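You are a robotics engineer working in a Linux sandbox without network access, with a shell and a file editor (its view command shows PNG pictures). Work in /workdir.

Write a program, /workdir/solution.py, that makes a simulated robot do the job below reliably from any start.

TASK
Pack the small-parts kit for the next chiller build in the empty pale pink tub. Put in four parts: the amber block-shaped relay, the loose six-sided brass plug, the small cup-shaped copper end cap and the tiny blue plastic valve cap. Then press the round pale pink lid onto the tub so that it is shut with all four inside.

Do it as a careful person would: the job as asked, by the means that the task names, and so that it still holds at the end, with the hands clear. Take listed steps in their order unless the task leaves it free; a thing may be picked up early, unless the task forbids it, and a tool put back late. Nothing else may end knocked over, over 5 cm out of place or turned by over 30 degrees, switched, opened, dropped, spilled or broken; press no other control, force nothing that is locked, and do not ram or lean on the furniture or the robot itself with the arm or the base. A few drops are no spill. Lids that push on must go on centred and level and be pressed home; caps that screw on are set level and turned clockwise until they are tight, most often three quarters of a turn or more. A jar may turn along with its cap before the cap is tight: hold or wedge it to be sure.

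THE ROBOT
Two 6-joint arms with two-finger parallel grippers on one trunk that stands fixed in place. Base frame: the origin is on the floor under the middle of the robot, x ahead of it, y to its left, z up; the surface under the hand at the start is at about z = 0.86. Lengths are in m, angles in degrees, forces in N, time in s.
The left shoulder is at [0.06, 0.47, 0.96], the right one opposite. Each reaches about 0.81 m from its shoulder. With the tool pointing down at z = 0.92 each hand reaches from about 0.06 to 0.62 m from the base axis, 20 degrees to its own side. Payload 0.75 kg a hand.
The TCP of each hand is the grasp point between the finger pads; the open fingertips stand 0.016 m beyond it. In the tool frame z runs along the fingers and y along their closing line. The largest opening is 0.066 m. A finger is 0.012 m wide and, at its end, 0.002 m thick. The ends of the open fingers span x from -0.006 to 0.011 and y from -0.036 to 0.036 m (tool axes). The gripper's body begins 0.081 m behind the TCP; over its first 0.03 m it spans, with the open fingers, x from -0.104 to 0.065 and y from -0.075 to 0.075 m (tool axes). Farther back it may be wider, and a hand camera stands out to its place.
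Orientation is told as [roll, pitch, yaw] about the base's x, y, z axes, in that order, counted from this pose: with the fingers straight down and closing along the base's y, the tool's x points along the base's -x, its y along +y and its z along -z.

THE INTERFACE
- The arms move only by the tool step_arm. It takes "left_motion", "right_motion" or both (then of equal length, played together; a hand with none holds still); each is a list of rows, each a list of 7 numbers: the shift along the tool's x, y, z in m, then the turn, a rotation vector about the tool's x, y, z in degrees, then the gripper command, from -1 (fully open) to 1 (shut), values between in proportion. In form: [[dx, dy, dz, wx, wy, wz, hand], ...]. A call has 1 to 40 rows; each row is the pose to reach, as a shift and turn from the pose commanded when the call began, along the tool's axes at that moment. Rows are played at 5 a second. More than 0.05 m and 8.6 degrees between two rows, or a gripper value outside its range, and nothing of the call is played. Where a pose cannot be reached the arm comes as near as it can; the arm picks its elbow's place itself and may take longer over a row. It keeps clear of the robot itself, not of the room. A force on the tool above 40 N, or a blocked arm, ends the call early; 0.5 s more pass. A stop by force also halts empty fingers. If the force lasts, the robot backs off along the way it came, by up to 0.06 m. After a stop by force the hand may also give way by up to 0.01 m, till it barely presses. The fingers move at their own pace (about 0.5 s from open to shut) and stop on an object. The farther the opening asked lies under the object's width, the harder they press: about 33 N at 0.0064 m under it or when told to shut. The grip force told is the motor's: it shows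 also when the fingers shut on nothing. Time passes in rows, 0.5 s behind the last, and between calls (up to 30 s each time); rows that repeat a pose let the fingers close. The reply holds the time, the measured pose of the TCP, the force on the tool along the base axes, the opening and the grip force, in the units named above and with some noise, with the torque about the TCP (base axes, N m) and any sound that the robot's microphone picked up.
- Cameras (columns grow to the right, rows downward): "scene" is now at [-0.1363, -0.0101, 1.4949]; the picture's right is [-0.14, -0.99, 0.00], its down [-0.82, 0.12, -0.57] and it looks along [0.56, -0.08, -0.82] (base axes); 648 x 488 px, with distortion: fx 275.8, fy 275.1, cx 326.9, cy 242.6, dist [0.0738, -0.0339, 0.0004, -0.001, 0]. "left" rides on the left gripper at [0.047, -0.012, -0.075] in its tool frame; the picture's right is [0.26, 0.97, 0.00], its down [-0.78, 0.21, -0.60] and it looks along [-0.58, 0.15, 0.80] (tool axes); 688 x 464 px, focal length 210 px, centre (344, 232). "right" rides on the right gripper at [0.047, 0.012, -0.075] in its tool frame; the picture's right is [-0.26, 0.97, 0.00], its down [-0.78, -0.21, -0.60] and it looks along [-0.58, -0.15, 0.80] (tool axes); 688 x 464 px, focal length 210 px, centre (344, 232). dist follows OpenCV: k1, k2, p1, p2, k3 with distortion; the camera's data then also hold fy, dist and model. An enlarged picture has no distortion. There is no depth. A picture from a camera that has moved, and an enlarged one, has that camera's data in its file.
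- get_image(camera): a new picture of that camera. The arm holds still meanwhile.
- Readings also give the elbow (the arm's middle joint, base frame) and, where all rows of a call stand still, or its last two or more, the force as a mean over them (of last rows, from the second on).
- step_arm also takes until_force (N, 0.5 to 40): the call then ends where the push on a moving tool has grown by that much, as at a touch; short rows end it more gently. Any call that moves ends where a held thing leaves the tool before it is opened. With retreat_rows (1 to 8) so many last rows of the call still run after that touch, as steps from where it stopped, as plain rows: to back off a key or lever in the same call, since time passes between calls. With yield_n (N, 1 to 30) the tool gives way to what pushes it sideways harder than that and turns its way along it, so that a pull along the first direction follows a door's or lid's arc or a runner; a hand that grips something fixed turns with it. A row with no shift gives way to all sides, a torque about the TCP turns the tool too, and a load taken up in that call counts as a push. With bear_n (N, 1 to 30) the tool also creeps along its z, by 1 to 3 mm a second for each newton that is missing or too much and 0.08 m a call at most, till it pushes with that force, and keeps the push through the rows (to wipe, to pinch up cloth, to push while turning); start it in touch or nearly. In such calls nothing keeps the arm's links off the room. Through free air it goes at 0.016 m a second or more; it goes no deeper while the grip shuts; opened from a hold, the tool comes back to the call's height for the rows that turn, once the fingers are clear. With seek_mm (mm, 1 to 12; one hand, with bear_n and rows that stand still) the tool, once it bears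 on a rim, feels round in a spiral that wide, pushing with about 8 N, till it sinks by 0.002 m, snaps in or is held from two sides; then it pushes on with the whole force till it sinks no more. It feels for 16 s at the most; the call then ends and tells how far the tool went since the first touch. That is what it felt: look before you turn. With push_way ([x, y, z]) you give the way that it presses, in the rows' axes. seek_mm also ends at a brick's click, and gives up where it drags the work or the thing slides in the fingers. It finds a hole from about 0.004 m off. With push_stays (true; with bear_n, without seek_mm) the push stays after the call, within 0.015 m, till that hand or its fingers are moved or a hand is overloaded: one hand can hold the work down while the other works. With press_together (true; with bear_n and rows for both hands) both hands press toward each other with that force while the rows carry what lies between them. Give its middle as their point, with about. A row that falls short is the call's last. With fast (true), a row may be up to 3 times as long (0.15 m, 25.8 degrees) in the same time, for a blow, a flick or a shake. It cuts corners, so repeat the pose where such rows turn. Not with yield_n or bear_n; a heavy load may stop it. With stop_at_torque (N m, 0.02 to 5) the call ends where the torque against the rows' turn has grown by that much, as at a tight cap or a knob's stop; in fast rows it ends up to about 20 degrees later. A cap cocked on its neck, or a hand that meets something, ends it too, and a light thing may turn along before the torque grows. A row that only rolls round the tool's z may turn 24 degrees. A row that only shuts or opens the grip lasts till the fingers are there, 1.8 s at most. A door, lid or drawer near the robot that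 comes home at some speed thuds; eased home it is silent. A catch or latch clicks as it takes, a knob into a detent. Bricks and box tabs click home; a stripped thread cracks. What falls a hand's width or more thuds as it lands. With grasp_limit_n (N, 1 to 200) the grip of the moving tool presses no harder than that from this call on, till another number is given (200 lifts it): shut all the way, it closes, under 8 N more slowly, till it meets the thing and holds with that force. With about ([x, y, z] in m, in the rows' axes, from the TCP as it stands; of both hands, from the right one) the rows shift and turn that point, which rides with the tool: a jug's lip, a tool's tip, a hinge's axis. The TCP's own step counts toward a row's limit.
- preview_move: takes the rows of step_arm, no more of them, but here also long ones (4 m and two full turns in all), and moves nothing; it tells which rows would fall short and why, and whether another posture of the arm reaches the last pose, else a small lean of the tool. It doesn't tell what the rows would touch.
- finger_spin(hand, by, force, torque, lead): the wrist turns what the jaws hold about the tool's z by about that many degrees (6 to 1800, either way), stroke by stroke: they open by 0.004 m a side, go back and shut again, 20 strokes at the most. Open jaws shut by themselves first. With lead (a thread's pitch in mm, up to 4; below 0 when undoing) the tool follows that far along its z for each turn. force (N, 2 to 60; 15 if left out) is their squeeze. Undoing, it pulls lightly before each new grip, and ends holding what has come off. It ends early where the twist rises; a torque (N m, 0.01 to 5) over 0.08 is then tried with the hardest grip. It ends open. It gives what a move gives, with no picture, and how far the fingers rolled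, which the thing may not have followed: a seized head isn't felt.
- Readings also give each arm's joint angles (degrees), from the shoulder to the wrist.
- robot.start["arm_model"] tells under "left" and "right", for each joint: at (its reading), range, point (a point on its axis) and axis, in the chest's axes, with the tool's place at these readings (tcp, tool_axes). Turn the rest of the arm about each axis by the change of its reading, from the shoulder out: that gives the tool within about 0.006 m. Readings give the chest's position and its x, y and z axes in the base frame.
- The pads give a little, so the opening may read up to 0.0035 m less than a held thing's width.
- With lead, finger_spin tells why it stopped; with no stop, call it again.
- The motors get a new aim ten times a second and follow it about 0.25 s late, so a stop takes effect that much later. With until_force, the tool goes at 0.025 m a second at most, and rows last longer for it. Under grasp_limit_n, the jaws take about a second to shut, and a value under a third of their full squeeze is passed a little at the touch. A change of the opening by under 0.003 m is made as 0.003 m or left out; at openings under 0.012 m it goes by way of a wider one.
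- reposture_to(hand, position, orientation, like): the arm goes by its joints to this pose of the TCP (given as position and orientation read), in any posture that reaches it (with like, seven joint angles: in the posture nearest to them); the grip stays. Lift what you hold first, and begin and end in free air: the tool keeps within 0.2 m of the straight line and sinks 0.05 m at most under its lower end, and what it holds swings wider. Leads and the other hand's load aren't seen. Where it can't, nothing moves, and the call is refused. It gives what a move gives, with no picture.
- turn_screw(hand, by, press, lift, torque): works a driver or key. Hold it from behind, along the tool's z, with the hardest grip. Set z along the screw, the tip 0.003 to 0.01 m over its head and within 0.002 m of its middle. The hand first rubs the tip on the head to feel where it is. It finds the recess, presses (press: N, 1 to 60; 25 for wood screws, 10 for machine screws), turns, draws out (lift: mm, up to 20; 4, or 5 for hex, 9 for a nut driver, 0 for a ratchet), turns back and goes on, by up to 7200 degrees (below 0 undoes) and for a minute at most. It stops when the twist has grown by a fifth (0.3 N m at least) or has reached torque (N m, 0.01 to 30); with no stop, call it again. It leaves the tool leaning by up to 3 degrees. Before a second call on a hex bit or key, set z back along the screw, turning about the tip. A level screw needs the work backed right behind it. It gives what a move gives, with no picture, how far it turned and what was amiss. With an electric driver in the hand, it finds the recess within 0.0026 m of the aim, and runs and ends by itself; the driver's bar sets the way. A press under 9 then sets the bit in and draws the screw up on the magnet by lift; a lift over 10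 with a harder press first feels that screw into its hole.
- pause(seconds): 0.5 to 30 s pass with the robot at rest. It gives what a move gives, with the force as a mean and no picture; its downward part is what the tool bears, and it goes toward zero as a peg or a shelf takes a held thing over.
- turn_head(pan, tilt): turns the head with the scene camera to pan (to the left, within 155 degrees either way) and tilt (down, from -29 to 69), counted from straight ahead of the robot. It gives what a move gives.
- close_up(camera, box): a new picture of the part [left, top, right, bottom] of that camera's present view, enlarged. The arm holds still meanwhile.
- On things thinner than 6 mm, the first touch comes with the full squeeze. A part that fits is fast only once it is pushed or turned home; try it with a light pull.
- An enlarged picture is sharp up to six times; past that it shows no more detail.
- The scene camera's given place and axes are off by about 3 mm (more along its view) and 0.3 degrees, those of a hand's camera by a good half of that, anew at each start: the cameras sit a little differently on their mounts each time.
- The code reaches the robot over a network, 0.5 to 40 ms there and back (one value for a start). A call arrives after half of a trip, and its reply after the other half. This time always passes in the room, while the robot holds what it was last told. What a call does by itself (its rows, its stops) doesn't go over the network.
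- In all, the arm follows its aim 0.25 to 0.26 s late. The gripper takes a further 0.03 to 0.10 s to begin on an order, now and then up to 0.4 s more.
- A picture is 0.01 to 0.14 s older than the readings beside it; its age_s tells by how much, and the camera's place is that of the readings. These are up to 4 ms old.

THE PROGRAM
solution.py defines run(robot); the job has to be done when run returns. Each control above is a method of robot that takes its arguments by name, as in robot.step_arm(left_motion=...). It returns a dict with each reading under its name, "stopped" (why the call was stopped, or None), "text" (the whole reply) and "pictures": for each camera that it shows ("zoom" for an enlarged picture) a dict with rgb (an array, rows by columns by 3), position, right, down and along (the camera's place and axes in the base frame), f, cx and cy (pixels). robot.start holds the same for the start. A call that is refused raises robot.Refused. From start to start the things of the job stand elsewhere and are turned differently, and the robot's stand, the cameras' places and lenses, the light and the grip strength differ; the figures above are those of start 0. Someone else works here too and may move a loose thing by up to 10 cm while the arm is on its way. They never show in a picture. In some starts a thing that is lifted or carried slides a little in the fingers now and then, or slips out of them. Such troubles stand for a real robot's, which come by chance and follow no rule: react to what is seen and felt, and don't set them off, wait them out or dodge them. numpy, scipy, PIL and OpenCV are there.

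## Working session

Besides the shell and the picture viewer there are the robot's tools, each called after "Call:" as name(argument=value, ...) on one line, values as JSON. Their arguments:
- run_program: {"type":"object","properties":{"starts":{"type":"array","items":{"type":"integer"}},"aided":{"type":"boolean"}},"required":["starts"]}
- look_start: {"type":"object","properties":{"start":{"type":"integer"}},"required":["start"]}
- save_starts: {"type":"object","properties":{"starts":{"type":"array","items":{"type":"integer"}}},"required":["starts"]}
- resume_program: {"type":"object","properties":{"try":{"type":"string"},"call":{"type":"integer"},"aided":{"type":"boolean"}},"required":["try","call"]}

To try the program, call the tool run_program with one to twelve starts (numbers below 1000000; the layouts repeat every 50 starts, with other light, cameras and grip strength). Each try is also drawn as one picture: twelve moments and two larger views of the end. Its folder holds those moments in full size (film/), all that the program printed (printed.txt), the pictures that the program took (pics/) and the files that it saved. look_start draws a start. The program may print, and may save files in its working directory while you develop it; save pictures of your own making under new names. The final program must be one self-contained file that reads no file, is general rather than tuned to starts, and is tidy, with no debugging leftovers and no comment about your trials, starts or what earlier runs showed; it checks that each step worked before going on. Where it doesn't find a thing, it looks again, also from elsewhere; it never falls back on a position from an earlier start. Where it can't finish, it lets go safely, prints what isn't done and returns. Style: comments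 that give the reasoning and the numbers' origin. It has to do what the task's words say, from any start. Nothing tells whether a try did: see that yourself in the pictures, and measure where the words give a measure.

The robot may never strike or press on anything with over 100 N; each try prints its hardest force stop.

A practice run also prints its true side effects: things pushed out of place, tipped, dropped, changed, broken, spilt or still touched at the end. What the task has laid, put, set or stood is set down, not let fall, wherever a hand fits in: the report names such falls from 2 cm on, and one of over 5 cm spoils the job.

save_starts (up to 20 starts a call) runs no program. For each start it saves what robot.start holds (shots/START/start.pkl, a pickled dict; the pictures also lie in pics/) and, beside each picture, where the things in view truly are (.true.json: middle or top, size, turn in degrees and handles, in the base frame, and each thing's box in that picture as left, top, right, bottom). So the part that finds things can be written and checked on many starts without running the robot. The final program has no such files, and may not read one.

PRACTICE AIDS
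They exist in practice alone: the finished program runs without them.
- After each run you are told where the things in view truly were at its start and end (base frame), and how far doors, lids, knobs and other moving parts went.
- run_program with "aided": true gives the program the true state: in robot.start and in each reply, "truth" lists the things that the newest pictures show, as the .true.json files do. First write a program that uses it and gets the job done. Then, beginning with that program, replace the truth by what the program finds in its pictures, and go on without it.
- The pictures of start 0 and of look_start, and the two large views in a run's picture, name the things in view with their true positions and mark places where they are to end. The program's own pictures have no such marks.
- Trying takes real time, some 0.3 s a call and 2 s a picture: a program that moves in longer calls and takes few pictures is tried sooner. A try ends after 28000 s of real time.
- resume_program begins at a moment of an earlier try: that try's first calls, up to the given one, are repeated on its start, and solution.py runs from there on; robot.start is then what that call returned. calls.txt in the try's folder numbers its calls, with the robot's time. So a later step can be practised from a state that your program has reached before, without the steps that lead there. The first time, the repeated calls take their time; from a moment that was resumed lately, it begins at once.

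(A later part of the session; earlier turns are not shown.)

```bash
cd /workdir && cat src/c_plan.py
```

```text
# ---------------------------------------------------------------------------------------------------- planning

# The gripper in its tool frame, after the robot's description and as measured in the hands' pictures.
# A finger, from its root to its end: z, least and greatest x, thickness.
FINGER = np.array([(-0.068, -0.022, 0.022, 0.027), (-0.045, -0.026, 0.026, 0.025),
                   (-0.032, -0.021, 0.024, 0.023), (0.017, -0.004, 0.009, 0.003)])
PAD = np.array([0.0025, 0.0, 0.010])  # the point that is set on a part: mid finger, 7 mm short of the end


def fingers(opening):
    """Points along the fingers' outer edges."""
    points = []
    for z in np.linspace(FINGER[0, 0], FINGER[-1, 0], 18):
        low, high, thick = (np.interp(z, FINGER[:, 0], FINGER[:, k]) for k in (1, 2, 3))
        points += product((low, high), (opening / 2 + thick, -opening / 2 - thick), [z])
    return np.array(points)


def plate(low, high, half, z):
    """Points 7 mm apart at most, over x from low to high and y from -half to half."""
    xs, ys = (np.linspace(a, b, int((b - a) / 0.007) + 2) for a, b in ((low, high), (-half, half)))
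    return np.array(list(product(xs, ys, [z])))


# The undersides of the fingers' rail, the camera, and the housing before, behind and above them.
BODY = np.vstack([plate(-0.02, 0.02, 0.075, -0.075), plate(0.033, 0.061, 0.026, -0.06),
                  plate(0.058, 0.065, 0.026, -0.085), plate(-0.104, -0.02, 0.025, -0.085),
                  plate(0.04, 0.045, 0.045, -0.15)])

TRAVEL = 1.02  # the TCP's height between places: a held relay then clears the rim by 2 cm
NEAR = 0.04  # the last look is taken this far short of a grip, with the fingertips still clear of the thing
PINCH_OPENING = 0.046  # 2 cm to spare on either side of the tub's wall

# The lid is held from left and right, by two fingertips a side, which centre it as two V-blocks would.
LID_OPENING = 0.055  # about the lid's radius, which sets the tips 30 degrees to either side
LID_TILT = 28  # the hands lean apart by this, so that their housings clear each other
LID_REACH = 0.058  # from the lid's axis to a TCP: 0.049 to the tips, which lead the TCP by 0.009 when pressed
TIP_DROP = 0.019  # a fingertip's lowest corner under the TCP, from FINGER at that tilt
CARRY = RIM + 0.018  # height of the carried lid's lower edge


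def hover(arm, pose):
    """The pose at travelling height over this one."""
    return arm.within_reach(pose.at_height(max(TRAVEL, pose.p[2])))


def grid(xs, ys, cell):
    """Spots on the bench over a range of x and one of y."""
    return [np.array([x, y, BENCH]) for x, y in product(*(np.arange(a, b + cell / 2, cell) for a, b in (xs, ys)))]


def clasp(arms, lid, half=LID_REACH):
    """Poses of both hands beside a lid whose underside has this pose, with the tips 2 mm over its lower edge."""
    return {arm: Pose(lid.place([0, arm.sign * half, TIP_DROP + 0.002]), lid.R @ leaning(-90 * arm.sign, LID_TILT))
            for arm in arms}


class Planner:
    """Chooses grips and places. Reach and room are hard limits; the weights of the costs only rank what is left."""

    def __init__(self, arms, tub, lid, parts):
        self.arms, self.tub, self.lid, self.parts = arms, tub, lid, parts
        self.bench = None
        self.filled = np.zeros((0, 3))  # spots in the tub where parts lie, from its axis
        self.troubles, self.ease, self.chance = 0, 0, np.random.default_rng(0)

    def impasse(self, why):
        """Nothing was found: the next search may do with smaller margins."""
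        self.ease = min(self.ease + 1, 3)
        return Mishap(why)

    def whim(self):
        """A cost by chance that grows with the troubles, so that what has failed is not simply done again."""
        return self.chance.uniform(0, 0.3 * min(self.troubles, 4))

    def loose(self, *but):
        return [thing for thing in (self.tub, self.lid, *self.parts) if thing.pose and thing not in but]

    def gaps(self, points, *but):
        """Room round each point, to the clutter and to the job's things but those named."""
        return np.min([self.bench.gaps(points)] + [thing.gaps(points) for thing in self.loose(*but)], axis=0)

    def room(self, arm, pose, opening, *but):
        """The least room round the gripper on its way down from travelling height to this pose."""
        near = pose.backed(NEAR)
        path = np.vstack([np.linspace(pose.p, near.p, 3), np.linspace(near.p, hover(arm, near).p, 4)[1:]])
        cloud = np.vstack([fingers(opening), BODY[::2]]) @ pose.R.T + path[:, None]
        if cloud[..., 2].min() < BENCH + 0.001:
            return 0.0
        return self.gaps(cloud[cloud[..., 2] < RIM + 0.015], *but).min(initial=1)  # the tub is the tallest thing

    def grip(self, arm, part, *but):
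        """Pose and opening for taking a part, or None twice.

        The part is held near its top and across its narrow side, with the fingers leaning back: that lifts the
        camera, which is what meets the tub's rim first, so that the part can go deep.
        """
        pad = at(part.middle, max(part.top - (part.hold if part.rest == UPRIGHT else 0.011), BENCH + 0.012))
        yaw = bearing((part.pose.R @ turn("xyz", [*part.rest, 0]).T)[:, 0])
        ways = []
        for heading, tilt in product(yaw + np.arange(0, 360, 10), [*range(-30, 60, 10), 55]):
            R, width = leaning(heading, tilt), part.width(heading + 90)
            pose = Pose(pad - R @ PAD, R)
            cost = (arm.strain(pose) + arm.strain(hover(arm, pose.backed(NEAR))) + 0.002 * arm.swing(pose)
                    + 0.03 * abs(tilt + 20) + 200 * width + self.whim())
            if cost < np.inf and width < 0.037 + 0.003 * self.ease:  # the relay's long side, but not its diagonal
                ways.append((cost, pose, min(width + 0.022, JAW)))
        best = (np.inf, None, None)
        for cost, pose, opening in sorted(ways, key=lambda way: way[0]):
            if cost < best[0]:
                room = self.room(arm, pose, opening, part, *but)
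                # 5 mm cover the errors of sight and arm; more is welcome.
                cost += 200 * max(0.018 - room, 0) if room > 0.005 - 0.0015 * self.ease else np.inf
                if cost < best[0]:
                    best = (cost, pose, opening)
        return best[1:]

    def stopover(self, arm, part, grip):
        """The pose that sets a held part down on the nearest clear spot where the hand can point straight down."""
        spots = grid((self.bench.edge + 0.05, 0.58), (-0.34, 0.34), 0.02)
        for spot in sorted(spots, key=lambda spot: apart(spot, part.middle)):
            if apart(spot, arm.shoulder) < 0.53 and self.gaps(spot, part) > 0.05:
                for R in (turn("z", swing) for swing in (0, 30, -30, 60, -60)):
                    pose = Pose(spot + R @ (grip.p - at(part.middle, BENCH - 0.001)), R @ grip.R)
                    if arm.strain(pose) < np.inf and self.room(arm, pose, 0.055, part) > 0.012:
                        return pose
        raise self.impasse(f"there is no room to set the {part.name} down")

    def way_in(self, arm, part, grip, opening):
        """The pose in the tub at which to let a part go and the length of the way down to it, or None twice."""
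        held, centre = grip.local(part.points), at(self.tub.middle, RIM)
        depths = np.arange(0.0, 0.08, 0.002)
        # Fingers as far apart as round the relay fill the tub's mouth at their roots, and could wedge in it.
        margin = 0.0035 if opening > 0.03 else 0.0025
        best = (np.inf, None, None)
        for tilt, offset in product(range(-25, 15, 5), (-0.003, 0.0, 0.003)):
            # The tub is round, so the depth is found once for all headings: down along the fingers, till they
            # come near the wall, the housing near the rim, or the part near the floor.
            R = leaning(0, tilt)
            path = offset * R[:, 0] + depths[:, None] * R[:, 2]
            inner, outer = (points @ R.T + path[:, None] for points in (np.vstack([fingers(opening), held]), BODY))
            radius, height = np.linalg.norm(inner[..., :2], axis=-1), inner[..., 2]
            wall = np.hypot(np.maximum(height, 0), np.maximum(BORE + TAPER * np.minimum(height, 0) - radius, 0))
            rim = np.hypot(np.maximum(outer[..., 2], 0), np.linalg.norm(outer[..., :2], axis=-1) - BORE - 0.002)
            fall = RIM - FLOOR + height.min(1)
            k = np.sum(np.minimum.accumulate((wall.min(1) > margin) & (rim.min(1) > 0.006) & (fall > 0.002))) - 1
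            # The fingers are shorter than the tub is deep, so a low part falls a little; never near 5 cm.
            if k < 0 or fall[k] > (0.035 if part.rest == UPRIGHT else 0.042):
                continue
            back = (held @ R[2]).min() / R[2, 2] + 0.012 + depths[k]  # from where the part is 12 mm over the rim
            for frame in (Pose(centre, turn("z", heading)) for heading in range(0, 360, 15)):
                pose = Pose(frame.place(path[k]), frame.R @ R)
                aside = at(pose.place(held.mean(0)) - centre, 0)
                crowd = np.exp(-np.sum((self.filled - aside) ** 2, axis=1) / 0.018 ** 2).sum()
                # Best is a short fall onto free floor, and near the wall on the robot's side, which leaves the most
                # room for the parts to come.
                cost = (arm.strain(pose) + arm.strain(pose.backed(back)) + 0.001 * arm.swing(pose) + self.whim()
                        + 100 * max(fall[k], 0.008) + 0.01 * crowd + 30 * (aside[0] / 2 - np.linalg.norm(aside)))
                if cost < best[0]:
                    best = (cost, pose, back)
                    self.dev = (bearing(pose.R[:, 1]) - 90, tilt, offset, fall[k], crowd / 1000, *aside[:2])
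        return best[1:]

    def pinches(self):
        """The ways to take the tub by its wall, as (cost, arm, pose), the best first."""
        ways = []
        for arm, swing, tilt, side in product(self.arms, range(-60, 61, 15), range(0, 70, 10), (90, -90)):
            heading = arm.heading(self.tub.middle) + swing
            height = RIM - 0.004 + 0.00035 * max(tilt - 40, 0)  # a flat finger would foul the curve of the rim
            pose = Pose(at(self.tub.middle + 0.05 * compass(heading + side), height), leaning(heading, tilt))
            cost = 2 * arm.strain(pose) + 0.02 * abs(tilt - 10) + 0.005 * abs(swing) + self.whim()
            if cost < np.inf and self.room(arm, pose, PINCH_OPENING, self.tub) > 0.002:
                ways.append((cost, arm, pose))
        return sorted(ways, key=lambda way: way[0])

    def shift_of_tub(self, ready):
        """Arm, pinch, new spot and lift that take the tub to where ready(margin) holds.

        The best spot is in the middle at the front, where both arms reach with the elbows well bent; it has room
        round it, and nothing on the way to lift the tub over.
        """
        stands, now, pinches = [], self.tub.pose, self.pinches()
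        front = self.bench.edge + TUB_FOOT + 0.008
        home = [max(front, 0.28), 0.0]
        for spot in grid((front, 0.5), (-0.2, 0.2), 0.01):
            room = self.gaps(spot, self.tub) - TUB_RADIUS
            if room > 0.02:
                path = np.linspace(now.p, spot, 15)
                tops = [thing.top for thing in self.loose(self.tub) if thing.gaps(path).min() < TUB_RADIUS + 0.008]
                lift = max(tops + [BENCH]) - BENCH + 0.012
                stands.append((apart(spot, home) + 3 * max(0.06 - room, 0) + 3 * lift, spot, lift))
        for _, spot, lift in sorted(stands, key=lambda stand: stand[0]):
            ways = ((arm, pose, spot, lift) for _, arm, pose in pinches
                    if all(arm.strain(pose.shifted(by)) < limit for by, limit in (
                        (spot - now.p, 0.3), (spot - now.p + lift * UP, 0.3), (lift * UP, np.inf))))
            self.tub.pose = level(spot, BENCH)
            way = pinches and ready(0.02) and next(ways, None)  # 2 cm, for a tub that shifts in the pinch
            self.tub.pose = now
            if way:
                return way
        raise self.impasse("the tub cannot be brought within reach")

    def serves(self, arm, margin=0.0):
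        """Whether the arm reaches down into the tub, with its wrist straight above."""
        return apart(self.tub.middle, arm.shoulder) < 0.57 - margin

    def next_part(self):
        """The first part that can be taken, and the arm: the nearer one, or one that spares moving the tub."""
        for part in self.loose(self.tub, self.lid):
            for arm in sorted(self.arms, key=lambda arm: max(apart(part.middle, arm.shoulder), 0.5)
                              - 0.07 * self.serves(arm)):
                if self.grip(arm, part, self.tub)[0]:
                    return arm, part
        for part in self.parts:  # how they lie may have been misjudged, so they are to be found anew
            part.pose = None
        raise self.impasse("no hand can get at the parts that are left")

    def span(self, point):
        """The stretch of the farther arm when both carry the lid over a point."""
        hands = clasp(self.arms, level(point, CARRY)).items()
        return max(arm.stretch(pose) if arm.strain(pose) < np.inf else np.inf for arm, pose in hands)

    def both_reach(self, point, margin):
        # A nearly straight arm is stiff along its length, and could not keep up an even squeeze.
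        return self.span(point) + margin < 0.555 + 0.01 * self.ease

    def can_clasp(self, spot, margin):
        """Whether both hands could come down beside the lid if it lay at this spot."""
        hands = clasp(self.arms, level(spot, BENCH + 0.002), LID_REACH + 0.02).items()
        return (self.gaps(spot, self.lid) > LID_RADIUS + 0.005 + margin and self.both_reach(spot, margin)
                and all(self.room(arm, pose, LID_OPENING, self.lid) > 0.004 + margin / 2 for arm, pose in hands))

    def places_for_lid(self, start):
        """Spots where the lid could be clasped even if it ended 12 mm off, the easiest and nearest first."""
        spots = grid((self.bench.edge + LID_RADIUS, 0.48), (-0.04, 0.04), 0.01)
        return sorted((spot for spot in spots if self.can_clasp(spot, 0.012)),
                      key=lambda spot: max(self.span(spot), 0.52) + 0.05 * apart(spot, start) + self.whim() / 100)

    def push_of_lid(self):
        """Arm, first pose and stroke with which two fingertips slide the lid to such a spot, or None."""
        start = self.lid.pose.p
        spots = self.places_for_lid(start)[:15]
        nearer = min(self.arms, key=lambda arm: apart(start, arm.shoulder))
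        if spots and apart(start, nearer.shoulder) > 0.53:  # a far lid may have to be drawn nearer first
            spots += [start - 0.07 * compass(nearer.heading(start) + swing) for swing in (0, 30, -30)]
        # The hand pushes the lid ahead of it, or is turned round and draws it.
        for (flip, tilt), spot, arm in product(((0, LID_TILT), (0, 10), (180, 10), (180, 25)), spots, self.arms):
            way = bearing(spot - start)
            behind = start - (LID_REACH + 0.02) * compass(way) + (TIP_DROP + 0.002) * UP
            first = Pose(behind, leaning(way + flip, tilt))
            length = apart(spot, start) + 0.02
            path = [first.shifted(along * compass(way)) for along in np.linspace(0, length, 6)]
            if (max(map(arm.strain, path)) < np.inf
                    and self.gaps(np.linspace(start, spot, 12), self.lid).min() > LID_RADIUS + 0.004
                    and all(self.room(arm, pose, LID_OPENING, self.lid) > 0.004 for pose in path)):
                return arm, first, length * compass(way)
        return None
```

```bash
cd /workdir && sed -n 1,340p src/d_job.py
```

```text
# ---------------------------------------------------------------------------------------------------- the job

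# Middles of overlapping enlarged views that together cover the bench map.
TILES = [np.array([x, y, BENCH]) for x in (0.28, 0.43, 0.58) for y in (-0.33, -0.11, 0.11, 0.33)]
GRIP = 14  # ample for parts of some ten grams, and under half the full squeeze, for the sake of the thin caps
SQUEEZE = 11  # of each hand on the lid: enough to outweigh the joints' friction
EMPTY = 0.012  # fingers nearer together than this hold no part; the thinnest is 0.017 across

Hold = namedtuple("Hold", "arm part grip")


class Job:
    def __init__(self, robot):
        self.robot, self.rig = robot, Rig(robot)
        self.tub, self.lid, self.shut_tub, *self.parts = things_of_the_job()
        self.plan = Planner(self.rig.arms, self.tub, self.lid, self.parts)
        self.scene = self.bench = None  # the scene camera's whole view, and the map made from it
        self.holding = None
        self.let_in, self.packed = [], []  # parts let go in the tub, and parts known to lie there
        self.areas = {}  # of each colour in the tub, when a part was last counted
        self.lid_from = None  # where the lid was last picked up
        self.lid_on = self.seated = False  # it is on the tub; it is also centred, with its skirt over the rim

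    # ---- looking

    def view(self, point, half=0.17):
        """The scene camera's enlarged view of a point and so far to either side of it."""
        (u, v), w = self.scene.pixels(point), half / self.scene.pixel_size(point)
        box = [int(u - w), int(v - 0.75 * w), int(u + w), int(v + 0.75 * w)]
        return Picture(self.robot.close_up(camera="scene", box=box)["pictures"]["zoom"])

    def sight(self, arm):
        """A picture of the hand's camera. It also tells where the hand truly is, which changes with posture."""
        picture = Picture(self.robot.get_image(camera=arm.side)["pictures"][arm.side])
        mount = Pose(arm.read.local(picture.eye.p), arm.read.R.T @ picture.eye.R)

        def eye(error):
            tool = arm.corrected(arm.read, error)
            return Pose(tool.place(mount.p), tool.R @ mount.R)

        error = self.bench.place(picture, eye, arm.error)
        dev("sight", arm, error, self.bench)
        if error is not None:
            arm.error = error
        picture.eye = eye(arm.error)
        return picture

    def find(self, picture, thing, rest, near=None, within=0.0):
        """Picture.find, allowing for the tub wherever it may stand in front."""
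        eye, behind = picture.eye.p, None
        if self.tub.pose and thing is not self.tub:
            if near is None or np.linalg.norm(near - eye) >= np.linalg.norm(self.tub.middle - eye):
                behind = self.tub.points
        return picture.find(thing, rest, near, within, behind)

    def find_again(self, picture, thing, within):
        return self.find(picture, thing, thing.rest, thing.middle, within)

    def search(self, things, pictures, *area):
        """Look for things, however they lie, in these pictures; return those whose place is still unknown."""
        for thing in things:
            found = [self.find(picture, thing, rest, *area) for picture in pictures for rest in thing.rests]
            best = max(found, key=merit)
            dev("seen" if best.score > thing.sure else "weak", thing, best)
            if best.score > thing.sure:
                thing.pose, thing.rest = best.pose, best.rest
                thing.rivals = [rival for rival in found
                                if rival.score > 0.3 and apart(rival.middle, best.middle) < 0.025]
        return [thing for thing in things if thing.pose is None]

    def search_by_hand(self, missing):
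        """The same from above, with the hands' cameras, which see behind the tub and the clutter."""
        for arm, (x, y) in product(self.rig.arms, ((0.5, 0.05), (0.3, 0.0), (0.5, 0.25))):
            if missing:
                point = np.array([x, y * arm.sign, TRAVEL + 0.02])
                self.park(arm)
                self.travel(arm, Pose(point, leaning(arm.heading(point), 0)))
                missing = self.search(missing, [self.sight(arm)])
        return missing

    def survey(self):
        """Map the bench, find the things, and learn each hand's error."""
        self.park()
        self.rig.note(self.robot.turn_head(pan=0, tilt=48))  # at the middle of the map; the head then stays
        self.scene = Picture(self.robot.get_image(camera="scene")["pictures"]["scene"])
        tiles, things = [self.view(point) for point in TILES], [self.tub, self.lid, *self.parts]
        missing = self.search(things, tiles)
        self.bench = BenchMap(tiles)
        for arm, (x, y) in product(self.rig.arms, ((0.32, 0.27), (0.38, 0.2))):
            if not arm.error.any():
                point = np.array([x, y * arm.sign, TRAVEL])
                self.rig.move({arm: Pose(point, leaning(arm.heading(point), -15))})
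                missing = self.search(missing, [self.sight(arm)])
        self.search_by_hand(missing)
        self.bench.leave_out([thing for thing in things if thing.pose])
        self.plan.bench = self.bench

    def review(self):
        """Check with the hands out of the way that all is where it is thought to be, and find what is not."""
        self.park()
        whole = self.view(np.array([0.42, 0.0, BENCH]), 0.36)
        if len(self.packed) == len(self.parts) and self.tub.pose and self.covered(whole):
            self.lid_on, self.seated = True, False  # it has slipped from the hands onto the tub
            return
        held = [self.holding.part] if self.holding else []
        things = [thing for thing in (self.tub, self.lid, *self.parts) if thing not in self.packed + held]
        for thing in things:
            # Where a thing is expected, a third of its outline will do.
            if thing.pose and self.find_again(whole, thing, 0.012).score < 0.3 and not (
                    thing is not self.tub and self.tub.pose and whole.hides(self.tub, thing)):
                thing.pose = None
        missing = [thing for thing in things if thing.pose is None]
        if missing:
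            dev("missing", missing)
            missing = self.search(missing, [self.view(point) for point in TILES])
            missing = self.search_by_hand(missing)
        if self.tub in missing:
            raise Mishap("the tub is nowhere to be seen")
        if self.lid in missing:
            self.park()
            if not self.covered(whole):  # it may lean on the tub, and lies down when that is taken away
                here = self.tub.middle
                self.move_tub(lambda margin: apart(self.tub.middle, here) > 0.08)
            raise Mishap("the lid is not lying on the bench")
        if missing:
            self.look_for_strays(missing)
        # A part that shows on the bench round the tub is not packed after all.
        self.packed = self.search(self.packed, [whole], self.tub.middle, 0.16)
        self.park()

    def look_for_strays(self, missing):
        """Parts that are nowhere on the bench may have slipped into the tub, or lie there under the others."""
        arm = min(self.rig.arms, key=lambda arm: apart(self.tub.middle, arm.shoulder))
        self.park(arm)
        self.travel(arm, Pose(self.tub.middle, leaning(arm.heading(self.tub.middle) + 120, -20)))
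        self.look_inside(arm, missing)
        for part in missing:
            if part not in self.packed + self.let_in:
                raise Mishap(f"the {part.name} is nowhere to be seen")
        self.packed = list({*self.packed, *missing})

    def look_inside(self, arm, parts):
        """From over the tub, note where its floor is taken, and count those parts whose colour has grown there."""
        picture = self.sight(arm)
        floor = np.array([at(spot, 0) for spot in grid((-0.044, 0.044), (-0.044, 0.044), 0.002)])
        floor = floor[np.linalg.norm(floor, axis=1) < 0.045]
        u, v = picture.pixel_index(at(self.tub.middle, FLOOR + 0.02) + floor)  # at the height of the parts' tops
        filled = {part.colour: floor[picture.masks[part.colour][v, u] > 0] for part in self.parts}
        areas = {colour: len(spots) * 0.002 ** 2 for colour, spots in filled.items()}
        self.plan.filled = np.vstack([*filled.values(), filled["yellow"]])  # the tall relay counts double
        dev("colours", {k: round(v * 1e6) for k, v in areas.items()})
        # A square centimetre is a third of what the smallest part shows from above.
        new = [part for part in parts if areas[part.colour] > self.areas.get(part.colour, 0) + 1e-4]
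        if new:
            self.packed, self.areas = self.packed + new, areas

    def choose_rest(self, picture, thing):
        """Settle how a part lies: only the right way puts it at the same place in a second view."""
        def agreement(first):
            second = self.find(picture, thing, first.rest, first.middle, 0.02)
            return merit(first) + merit(second) - (apart(first.middle, second.middle) / 0.01 if second.pose else 2)

        firsts = [max(rivals, key=merit) for rivals in (
            [rival for rival in thing.rivals if rival.rest == rest] for rest in thing.rests) if rivals]
        if len(firsts) > 1:
            _, thing.pose, thing.rest, _ = max(firsts, key=agreement)
        thing.rivals = []

    def spot(self, arm, thing):
        """Locate a thing anew from the hand that is about to touch it, and return by how much its place changes.

        Someone may have moved it, or moved the tub into the hand's way, by up to 10 cm.
        """
        picture = self.sight(arm)
        if thing is not self.tub:
            tub = self.find_again(picture, self.tub, 0.12)
            if tub.score > 0.5 and apart(tub.middle, self.tub.middle) > 0.025:
                self.tub.pose = tub.pose
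                raise Mishap("the tub has been moved")
        self.choose_rest(picture, thing)
        sighting = self.find_again(picture, thing, 0.02)
        if sighting.score < 0.3:  # a finger may hide it
            dev("weak", thing, sighting)
            sighting = self.find_again(self.view(thing.middle), thing, 0.02)
        dev("seen", thing, sighting)
        before, thing.pose = thing.middle, sighting.pose if sighting.score > 0.3 else None
        if thing.pose is None:
            raise Mishap(f"the {thing.name} is not where it was")
        return at(thing.middle - before, 0)

    # ---- getting about

    def rise(self, arms):
        low = {arm: hover(arm, arm.pose) for arm in arms if arm.pose.p[2] < TRAVEL - 0.015}
        if low:
            self.rig.move(low)

    def travel(self, arm, pose):
        """Go up, then across to over a pose."""
        self.rise([arm])
        self.rig.move({arm: hover(arm, pose)}, 0.04)

    def park(self, *but):
        """Take the hands in front of their shoulders, out of each other's way and of the scene camera's view."""
        goals = {arm: Pose([0.3, 0.5 * arm.sign, 1.08], leaning(-30 * arm.sign, 0))
                 for arm in self.rig.arms if arm not in but}
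        goals = {arm: goal for arm, goal in goals.items() if np.linalg.norm(goal.p - arm.pose.p) > 0.03}
        if goals:
            self.rise(goals)
            self.rig.move(goals, 0.045, learn=False)

    def look_over(self, arm, thing, goal, back=NEAR):
        """Look from above before coming down; return the goal as shifted with the thing."""
        self.travel(arm, goal.backed(back))
        return goal.shifted(self.spot(arm, thing))

    def close_in(self, arm, thing, goal, back=NEAR):
        """Come down to short of the goal, look once more, and go in along the fingers; return the goal as shifted."""
        if apart(arm.pose.p, hover(arm, goal.backed(back)).p) > 0.01 or arm.swing(goal) > 10:
            self.travel(arm, goal.backed(back))
        self.rig.move({arm: goal.backed(back)}, 0.02)
        goal = goal.shifted(self.spot(arm, thing))
        self.rig.settle({arm: goal.backed(back)})
        self.rig.move({arm: goal}, 0.01, learn=False)
        dev("arrived", arm, goal)
        miss = goal.local(arm.pose.p)
        if max(np.hypot(*miss[:2]), -miss[2]) > 0.008:  # more than friction explains
            raise Mishap(f"the hand is held up at the {thing.name}")
        return goal

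    # ---- the tub

    def move_tub(self, ready):
        """Lift the tub by its wall and set it down where ready(margin) holds."""
        def has_wall():
            return 0.0005 < arm.width < 0.01  # it is 0.0035 thick

        arm, pinch, spot, lift = self.plan.shift_of_tub(ready)
        dev("move_tub", arm, pinch, spot, lift)
        arm.opening = PINCH_OPENING
        pinch = self.close_in(arm, self.tub, self.look_over(arm, self.tub, pinch))
        self.rig.jaws(arm, 0.0, grasp_limit_n=GRIP + 1)
        dev("shut", arm, self.tub)
        if not has_wall():
            raise Mishap("the fingers have missed the tub's wall")
        there = pinch.shifted(spot - self.tub.pose.p)
        down = there.shifted(-0.002 * UP)  # a little too low, to be sure that it stands
        try:
            self.rig.move({arm: pinch.shifted(lift * UP)}, 0.012, learn=False)
            self.rig.move({arm: there.shifted(lift * UP)}, 0.02, learn=False)
        except Mishap:
            if has_wall():  # stopped on the way: the fingers may not open with the tub in the air
                self.rig.move({arm: arm.pose.at_height(down.p[2])}, 0.008, learn=False)
            raise
        self.rig.move({arm: down}, 0.008, learn=False)
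        self.tub.pose = level(spot, BENCH)
        self.rig.jaws(arm, 0.03)
        self.rig.move({arm: there.backed(NEAR)}, 0.02)

    # ---- the parts

    def take(self, arm, part):
        """Grip a part and lift it. The grip is chosen again after the look from above, which shows its turn better."""
        grip, arm.opening = self.plan.grip(arm, part)
        self.look_over(arm, part, grip)
        grip, opening = self.plan.grip(arm, part)
        if grip is None:
            raise Mishap(f"there is no room to take the {part.name}")
        arm.opening = opening
        grip = self.close_in(arm, part, grip)
        self.rig.settle({arm: grip}, 0.002, 0.01)
        self.rig.jaws(arm, 0.0, grasp_limit_n=GRIP)
        dev("shut", arm, part)
        if arm.width < EMPTY:
            raise Mishap(f"the fingers have missed the {part.name}")
        self.holding = Hold(arm, part, arm.pose)
        self.rig.move({arm: grip.backed(NEAR)}, 0.015, learn=False)

    def lower(self, arm, goal, left):
        """Go the last of the way straight down in short steps, and stop where the held part meets something.

        The force reading is mostly friction; a hand that stays 3 mm over its aim is the finer sign.
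        """
        for height in np.linspace(left, 0, 2 + int(left / 0.009))[1:]:
            pose = goal.shifted(height * UP)
            self.rig.move({arm: pose}, 0.005, learn=False)
            dev("arrived", arm, pose)
            if arm.pose.p[2] - pose.p[2] > 0.003:
                break

    def set_down(self):
        """Set the held part on the bench."""
        arm, part, grip = self.holding
        there = self.plan.stopover(arm, part, grip)
        dev("set_down", arm, there)
        self.travel(arm, there.backed(NEAR))
        self.rig.move({arm: there.backed(NEAR)}, 0.02)
        self.sight(arm)
        self.rig.move({arm: there.shifted(0.008 * UP)}, 0.01, learn=False)
        self.lower(arm, there.shifted(-0.002 * UP), 0.008)
        self.rig.jaws(arm, arm.width + 0.02)
        part.pose = Pose(at(there.place(grip.local(part.pose.p)), part.pose.p[2]), there.R @ grip.R.T @ part.pose.R)
        self.holding = None
        self.rig.move({arm: there.backed(NEAR)}, 0.02)

    def draw_out(self, arm, opening):
        """Rise from a part that has been let go in the tub, to where there is room to open wider in case it sticks."""
        low = arm.pose
        for _ in range(3):
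            self.rig.move({arm: low.backed(0.022)}, 0.01, learn=False)
            self.rig.jaws(arm, opening + 0.01)
            if arm.width > opening + 0.005:
                return
            # No more room than below: the tub is wedged on the fingers and has come along. Set it down and free it.
            dev("wedged", arm.width)
            self.rig.move({arm: low}, 0.008, learn=False)
            self.rig.jaws(arm, arm.width - 0.004)
        raise Mishap("the tub is stuck on the fingers")

    def put_in(self):
        """Lower the held part into the tub, let it go and see that it is there."""
        arm, part, grip = self.holding
        opening = arm.width + 0.005  # just free of the part, as there is little room to open in the tub
        inside, back = self.plan.way_in(arm, part, grip, opening)
        if inside is None:  # not with this grip: take it anew from a better spot
            self.set_down()
            return
        dev("way_in", self.plan)
        inside = self.look_over(arm, self.tub, inside, back)
        # Above the height of the relay, the tallest part, it is brought over its spot near the wall. From there
        # it goes straight down, past what is in the tub already.
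        left = max(FLOOR + 0.046 - inside.place(grip.local(part.points))[:, 2].min(), 0)
        inside = self.close_in(arm, self.tub, inside.shifted(left * UP), back - left).shifted(-left * UP)
        self.lower(arm, inside, left)
        self.rig.jaws(arm, opening)
        self.holding, part.pose = None, None
        self.let_in.append(part)
        dev("released", self, part)
```

```bash
cd /workdir && sed -n 341,680p src/d_job.py
```

```text
        self.draw_out(arm, opening)
        self.rig.move({arm: inside.backed(back)}, 0.015, learn=False)
        self.rig.jaws(arm, JAW)
        self.look_inside(arm, [part])

    def pack(self):
        """One step with the next part: make the tub ready for it, or put it in."""
        if not self.holding:
            arm, part = self.plan.next_part()

            def ready(margin):
                return self.plan.serves(arm, margin) and self.plan.grip(arm, part)[0]

            if not ready(0):
                self.move_tub(ready)
                return
            self.take(arm, part)
        self.put_in()

    # ---- the lid

    def touch_bench(self, goals):
        """Feel for the bench under poses that are 2 mm over it: a lid 12 mm high needs a truer height than sight's."""
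        for _ in range(3):
            self.rig.move({arm: pose.shifted(0.008 * UP) for arm, pose in goals.items()}, 0.015, learn=False)
            self.rig.move({arm: pose.shifted(-0.011 * UP) for arm, pose in goals.items()}, 0.005, learn=False)
            highs = {arm: arm.pose.p[2] - (pose.p[2] - 0.002) for arm, pose in goals.items()}
            dev("touch", [(arm.side, round(high * 1000, 1)) for arm, high in highs.items()])
            # Over half the lid's height, it is likelier the lid than an error of sight, unless it keeps happening.
            if max(highs.values()) > 0.007 + 0.001 * self.plan.troubles:
                raise Mishap("the fingertips have come down on the lid")
            for arm, high in highs.items():
                arm.error[2] -= 1000 * high
            if min(highs.values()) > -0.007:  # else a hand has all but reached its aim, and may still be in the air
                return
        raise Mishap("the fingertips do not meet the bench")

    def push_lid(self, arm, first, way):
        """Slide the lid along the bench. The stroke begins 2 cm behind it."""
        dev("push", arm.side, _tl(first), way * 1000)
        arm.opening = LID_OPENING
        first = self.look_over(arm, self.lid, first.shifted(0.012 * UP))
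        first = self.close_in(arm, self.lid, first).shifted(-0.012 * UP)
        self.touch_bench({arm: first})
        self.rig.move({arm: first}, 0.005, learn=False)
        self.rig.move({arm: first.shifted(way)}, 0.012, learn=False)
        ahead = compass(bearing(way))
        self.lid.pose = self.lid.pose.shifted(way - 0.02 * ahead)
        self.rig.move({arm: first.shifted(way - 0.015 * ahead + 0.015 * UP)}, 0.015, learn=False)

    def lid_in_hands(self):
        """The middle of the held lid's underside, and half the distance between the hands."""
        left, right = (arm.pose.p for arm in self.rig.arms)
        return (left + right) / 2 - (TIP_DROP + 0.002) * UP, np.linalg.norm(left - right) / 2

    def lid_is_held(self):
        """Hands that squeeze come together unless the lid is between them."""
        return self.rig.left.force[1] < 0 and abs(self.lid_in_hands()[1] - LID_REACH) < 0.007

    def carry(self, point, step=0.008, R=np.eye(3), free=True):
        """Take the lid's underside to a pose, keeping up the squeeze; free tells that it touches nothing there."""
        for _ in range(3):
            if self.lid_is_held():
                with suppress(Mishap):  # squeeze and friction together may pass for an overload
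                    self.rig.move(clasp(self.rig.arms, Pose(point, R), self.lid_in_hands()[1]), step, free, False)
                    dev("carry", point * 1000, "miss", (self.lid_in_hands()[0] - point) * 1000, (self.rig.left.pose.p - self.rig.right.pose.p) * 1000)
                    if self.lid_is_held():
                        return
        raise Mishap("the lid is not between the hands")

    def hands_beside(self, lid):
        """Take both hands over the places 4 cm to either side of the lid."""
        for arm in self.rig.arms:
            arm.opening = LID_OPENING
        goals = clasp(self.rig.arms, lid, LID_REACH + 0.04)
        self.rig.move({arm: hover(arm, pose) for arm, pose in goals.items()}, 0.04)

    def pick_up_lid(self, lid, sink):
        """Close in on the lid, squeeze and lift it.

        Fingertips that lean tend to climb its side, so they are aimed too low by sink, to bear on what it lies on.
        """
        arms, z = self.rig.arms, lid.p[2] + TIP_DROP
        self.lid_from = lid.p
        self.rig.move(clasp(arms, lid.shifted(-(sink + 0.001) * UP), LID_REACH - 0.002), 0.005, learn=False)
        for arm in arms:
            arm.force = np.array([0.0, -SQUEEZE * arm.sign, 0.0])
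        self.rig.move({arm: arm.pose.at_height(z - sink) for arm in arms}, learn=False)
        dev("tips", [round(1000 * (arm.pose.p[2] - z), 1) for arm in arms])
        if max(arm.pose.p[2] for arm in arms) > z + 0.008 - sink:
            self.let_go()
            raise Mishap("the fingertips have ridden up the lid's side")
        for arm in arms:  # from here on the hands' heights count from the lid, so that it is carried level
            arm.error[2] -= 1000 * (arm.pose.p[2] - z - 0.002)
        start = self.lid_in_hands()[0]
        for height in np.linspace(lid.p[2], CARRY, 2 + int((CARRY - lid.p[2]) / 0.03))[1:]:
            self.carry(at(start, height))

    def let_go(self):
        """End the squeeze and draw the hands apart."""
        for arm in self.rig.arms:
            arm.force, arm.opening = np.zeros(3), LID_OPENING + 0.004
        self.rig.move({arm: arm.pose.shifted([0, 0.02 * arm.sign, 0]) for arm in self.rig.arms}, 0.008, learn=False)

    def lay_down(self):
        """Lay the held lid where it can be clasped again, or else back where it was."""
        spot = (self.plan.places_for_lid(self.lid_from) + [self.lid_from])[0]
        self.carry(at(self.lid_in_hands()[0], CARRY))
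        self.carry(at(spot, CARRY))
        self.carry(spot - 0.003 * UP, free=False)
        self.let_go()
        self.lid.pose = level(spot, BENCH)

    def tub_below(self):
        """The tub's pose, from what the carried lid leaves in view of it."""
        under = self.lid_in_hands()[0]
        picture = self.view(at(self.tub.middle, BENCH + 0.06), 0.2)
        sighting = picture.find(self.tub, UPRIGHT, self.tub.middle, 0.13, level(under, under[2]).place(self.lid.shape))
        dev("seen", self.tub, sighting)
        if sighting.score < 0.25:  # its foot and sides are about 0.4 of the outline
            raise Mishap("the tub is not to be seen under the lid")
        return sighting.pose

    def seat_lid(self):
        """Get the lid's skirt over the rim, which it fits more closely than the hands can aim.

        The lid is tipped, comes down with its low edge 7 mm outside the rim, and is drawn across till that edge
        hooks the rim and takes the tub along. It is then centred, and is lowered level. If it stays on top of the
        rim, the same is done from another side.
        """
        for way in map(compass, (0, 180, 90, 270)):
            for _ in range(4):
                self.tub.pose = self.tub_below()
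                if not self.plan.both_reach(self.tub.middle, 0.0):
                    raise Mishap("the tub is out of reach of both hands")
                if apart(self.tub.middle, self.lid_in_hands()[0]) < 0.004:
                    break
                self.carry(at(self.tub.middle, CARRY))
            else:
                raise Mishap("the tub does not stay under the lid")
            # 8 degrees lower the edge by 8 mm, the skirt's depth.
            rim, tipped = at(self.tub.middle, RIM), spin(8 * np.cross(way, UP))
            self.carry(rim - 0.007 * way + 0.014 * UP, 0.005, tipped)
            self.carry(rim - 0.007 * way + 0.008 * UP, 0.003, tipped)
            for along, up, R in ((-0.007, 0.002, tipped), (0.008, 0.002, tipped),
                                 (0.008, -0.004, np.eye(3)), (0.007, -0.010, np.eye(3))):
                self.carry(rim + along * way + up * UP, 0.003, R, free=False)
            if self.snapped() or self.lid_in_hands()[0][2] < RIM - 0.003:
                self.tub.pose, self.lid_on, self.seated = level(self.lid_in_hands()[0], BENCH), True, True
                self.jog_lid()
                return
            self.carry(at(self.lid_in_hands()[0], CARRY), 0.005)
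        raise Mishap("the lid does not drop over the rim")

    def jog_lid(self):
        """Let the lid go and nudge it from either side, so that a skirt that still rests on the rim drops."""
        held = {arm: arm.pose for arm in self.rig.arms}
        self.let_go()
        for arm, push in zip(self.rig.arms, (0.004, 0.002)):
            for out in (-push, 0.02):
                self.rig.move({arm: held[arm].shifted([0, out * arm.sign, -0.001])}, 0.006, learn=False)
            dev("jog", arm.side)

    def put_lid_on(self):
        """One step with the lid: bring the tub or the lid within reach of both hands, or carry the lid over."""
        plan = self.plan

        def ready(margin):
            return plan.both_reach(self.tub.middle, margin) and (
                plan.can_clasp(self.lid.middle, 0.0) or plan.push_of_lid())

        way = ready(0.005)
        if not way:
            self.move_tub(ready)
        elif not plan.can_clasp(self.lid.middle, 0.0):
            self.push_lid(*way)
        else:
            self.hands_beside(self.lid.pose)
            self.spot(self.rig.left, self.lid)
            self.rig.move(clasp(self.rig.arms, self.lid.pose.shifted(0.06 * UP), LID_REACH + 0.03), 0.02)
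            for arm in self.rig.arms:
                self.spot(arm, self.lid)
            self.touch_bench(clasp(self.rig.arms, self.lid.pose, LID_REACH + 0.02))
            self.pick_up_lid(self.lid.pose, 0.004)
            self.seat_lid()

    def snapped(self):
        """The snap is the only sure sign: a lid that lies loose is just 2 mm higher than one that is shut."""
        return "snap" in self.rig.heard

    def covered(self, picture):
        """Whether the tub's mouth shows the lit top of the lid; the shaded inside has half the bench's brightness."""
        u, v = picture.pixel_index(at(self.tub.middle, RIM) + ring(0.015, 0))
        return picture.masks["pink"][v, u].mean() > 0.8 and np.median(picture.light[v, u]) > -0.35

    def check_lid(self):
        """See that the lid is on the tub and where they stand; return how well they match a shut tub."""
        picture = self.view(self.tub.middle, 0.2)
        sighting = picture.find(self.shut_tub, UPRIGHT, self.tub.middle, 0.13)
        dev("seen", self.shut_tub, sighting)
        # A lid that lies askew spoils the fit, so then only a clear move of the tub is believed.
        if sighting.score > 0.3 and (self.seated or apart(sighting.middle, self.tub.middle) > 0.012):
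            self.tub.pose = sighting.pose
        self.lid_on = self.covered(picture)
        if not self.lid_on:
            raise Mishap("the lid is not on the tub")
        return sighting.score

    def press_lid(self):
        """Press the lid level, with four fingertips round its middle, harder and harder till it snaps."""
        rig = self.rig
        for arm in rig.arms:
            arm.opening = 0.04
        top = at(self.tub.middle, SEAT + LID_HEIGHT + TIP_DROP)
        # The tips land well inside the rim; so near together, the hands have to lean apart more.
        tips = {arm: Pose(top + [0, 0.042 * arm.sign, 0], leaning(-90 * arm.sign, 40)) for arm in rig.arms}
        clear = {arm: pose.shifted([0, 0.015 * arm.sign, 0.04]) for arm, pose in tips.items()}
        self.rise(rig.arms)
        rig.move(clear)
        match = self.check_lid()
        if apart(top, self.tub.middle) > 0.006:
            self.seated = match > 0.6  # the tub has been moved, or else the lid lies askew
            raise Mishap("the lid is not under the fingers")
        rig.move({arm: pose.shifted(0.012 * UP) for arm, pose in tips.items()}, 0.01)
        rig.move({arm: pose.shifted(-0.004 * UP) for arm, pose in tips.items()}, 0.004, learn=False)
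        # A push fit takes 45 N at most. Twice 29 is more, and each hand stays under its stop at 40.
        for force in (7, 12, 17, 22, 26, 29):
            if not self.snapped():
                for arm in rig.arms:
                    arm.force = -force * UP
                rig.move({arm: arm.pose for arm in rig.arms}, learn=False, relax=False)
                dev("press", force, [_tl(a.pose) for a in rig.arms], rig.reply["left_wrist_force"], rig.reply["right_wrist_force"])
        for arm in rig.arms:
            arm.force = np.zeros(3)
        rig.move(clear, 0.01, learn=False)

    def reseat_lid(self):
        """Lift a lid that lies on the tub but is not centred, and seat it again."""
        lid = level(self.tub.middle, RIM - 0.003)  # with one side sunk in, it lies about halfway to its seat
        self.hands_beside(lid)
        for arm in self.rig.arms:
            self.sight(arm)
        self.rig.settle(clasp(self.rig.arms, lid.shifted(-0.001 * UP), LID_REACH + 0.04))
        self.pick_up_lid(lid, 0.0)
        self.lid_on = apart(self.tub_below().p, self.tub.middle) > 0.01  # a tub that has come along seems farther
        if self.lid_on:
            self.carry(lid.p - 0.003 * UP, 0.004, free=False)
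            self.let_go()
        else:
            self.seat_lid()

    def shut(self):
        """One step with the lid on the tub. True once it has snapped and is still seen there, with the hands clear."""
        if self.snapped():
            self.park()
        self.check_lid()
        if self.snapped():
            return True
        if not self.seated:
            self.reseat_lid()
        self.press_lid()
        self.seated = self.snapped()
        if not self.seated:
            raise Mishap("the lid has not snapped shut")
        return False

    # ---- the whole

    def step(self):
        """Do what comes next as things stand; True when the job is done."""
        if self.plan.bench is None:
            self.survey()
        if not self.lid_on:
            self.review()
        if self.lid_on:
            return self.shut()
        if len(self.packed) < len(self.parts):
            self.pack()
        else:
            self.rig.heard = ""
            self.put_lid_on()
        return False

    def recover(self):
        """After a mishap: lay the lid down, keep a part that is still held, and back out along the fingers."""
        if self.lid_is_held():
            self.lay_down()
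        for arm in self.rig.arms:
            arm.force = np.zeros(3)
            if self.holding and arm is self.holding.arm and arm.width < EMPTY:
                self.holding.part.pose, self.holding = None, None
            if arm.opening == 0 and not self.holding:
                self.rig.jaws(arm, 0.03)
            if arm.pose.p[2] < TRAVEL - 0.015:
                inside = self.tub.pose and apart(arm.pose.p, self.tub.middle) < 0.04
                back = RIM + 0.05 - arm.pose.p[2] if inside else NEAR
                self.rig.move({arm: arm.within_reach(arm.pose.backed(back))}, 0.015, learn=False)
        self.park()
        for arm in self.rig.arms:
            self.rig.resync(arm)

    def leave_off(self):
        """Set down what is held, take the hands clear, and say what is not done."""
        try:
            self.recover()
            if self.holding:
                self.set_down()
            self.park()
        except Exception as fault:
            print("Could not clear the hands:", fault)
        left = [f"the {part.name} is not in the tub" for part in self.parts if part not in self.packed]
        print("Not done:", "; ".join(left + ["the lid is not known to be shut"]))

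    def work(self):
        """Step on till the job is done, for up to three times the steps that it takes, and through ten troubles."""
        troubled = False
        for _ in range(50):
            try:
                if troubled:
                    self.recover()
                    troubled = False
                if self.step():
                    print("The four parts are in the tub and its lid is shut.")
                    return
            except Exception as fault:  # a mishap, a refused call or a useless picture: none may strand the hands
                print("Trouble:", fault)
                troubled = True
                self.plan.troubles += 1
                if self.plan.troubles > 10:
                    break
        self.leave_off()


def run(robot):
    Job(robot).work()
```

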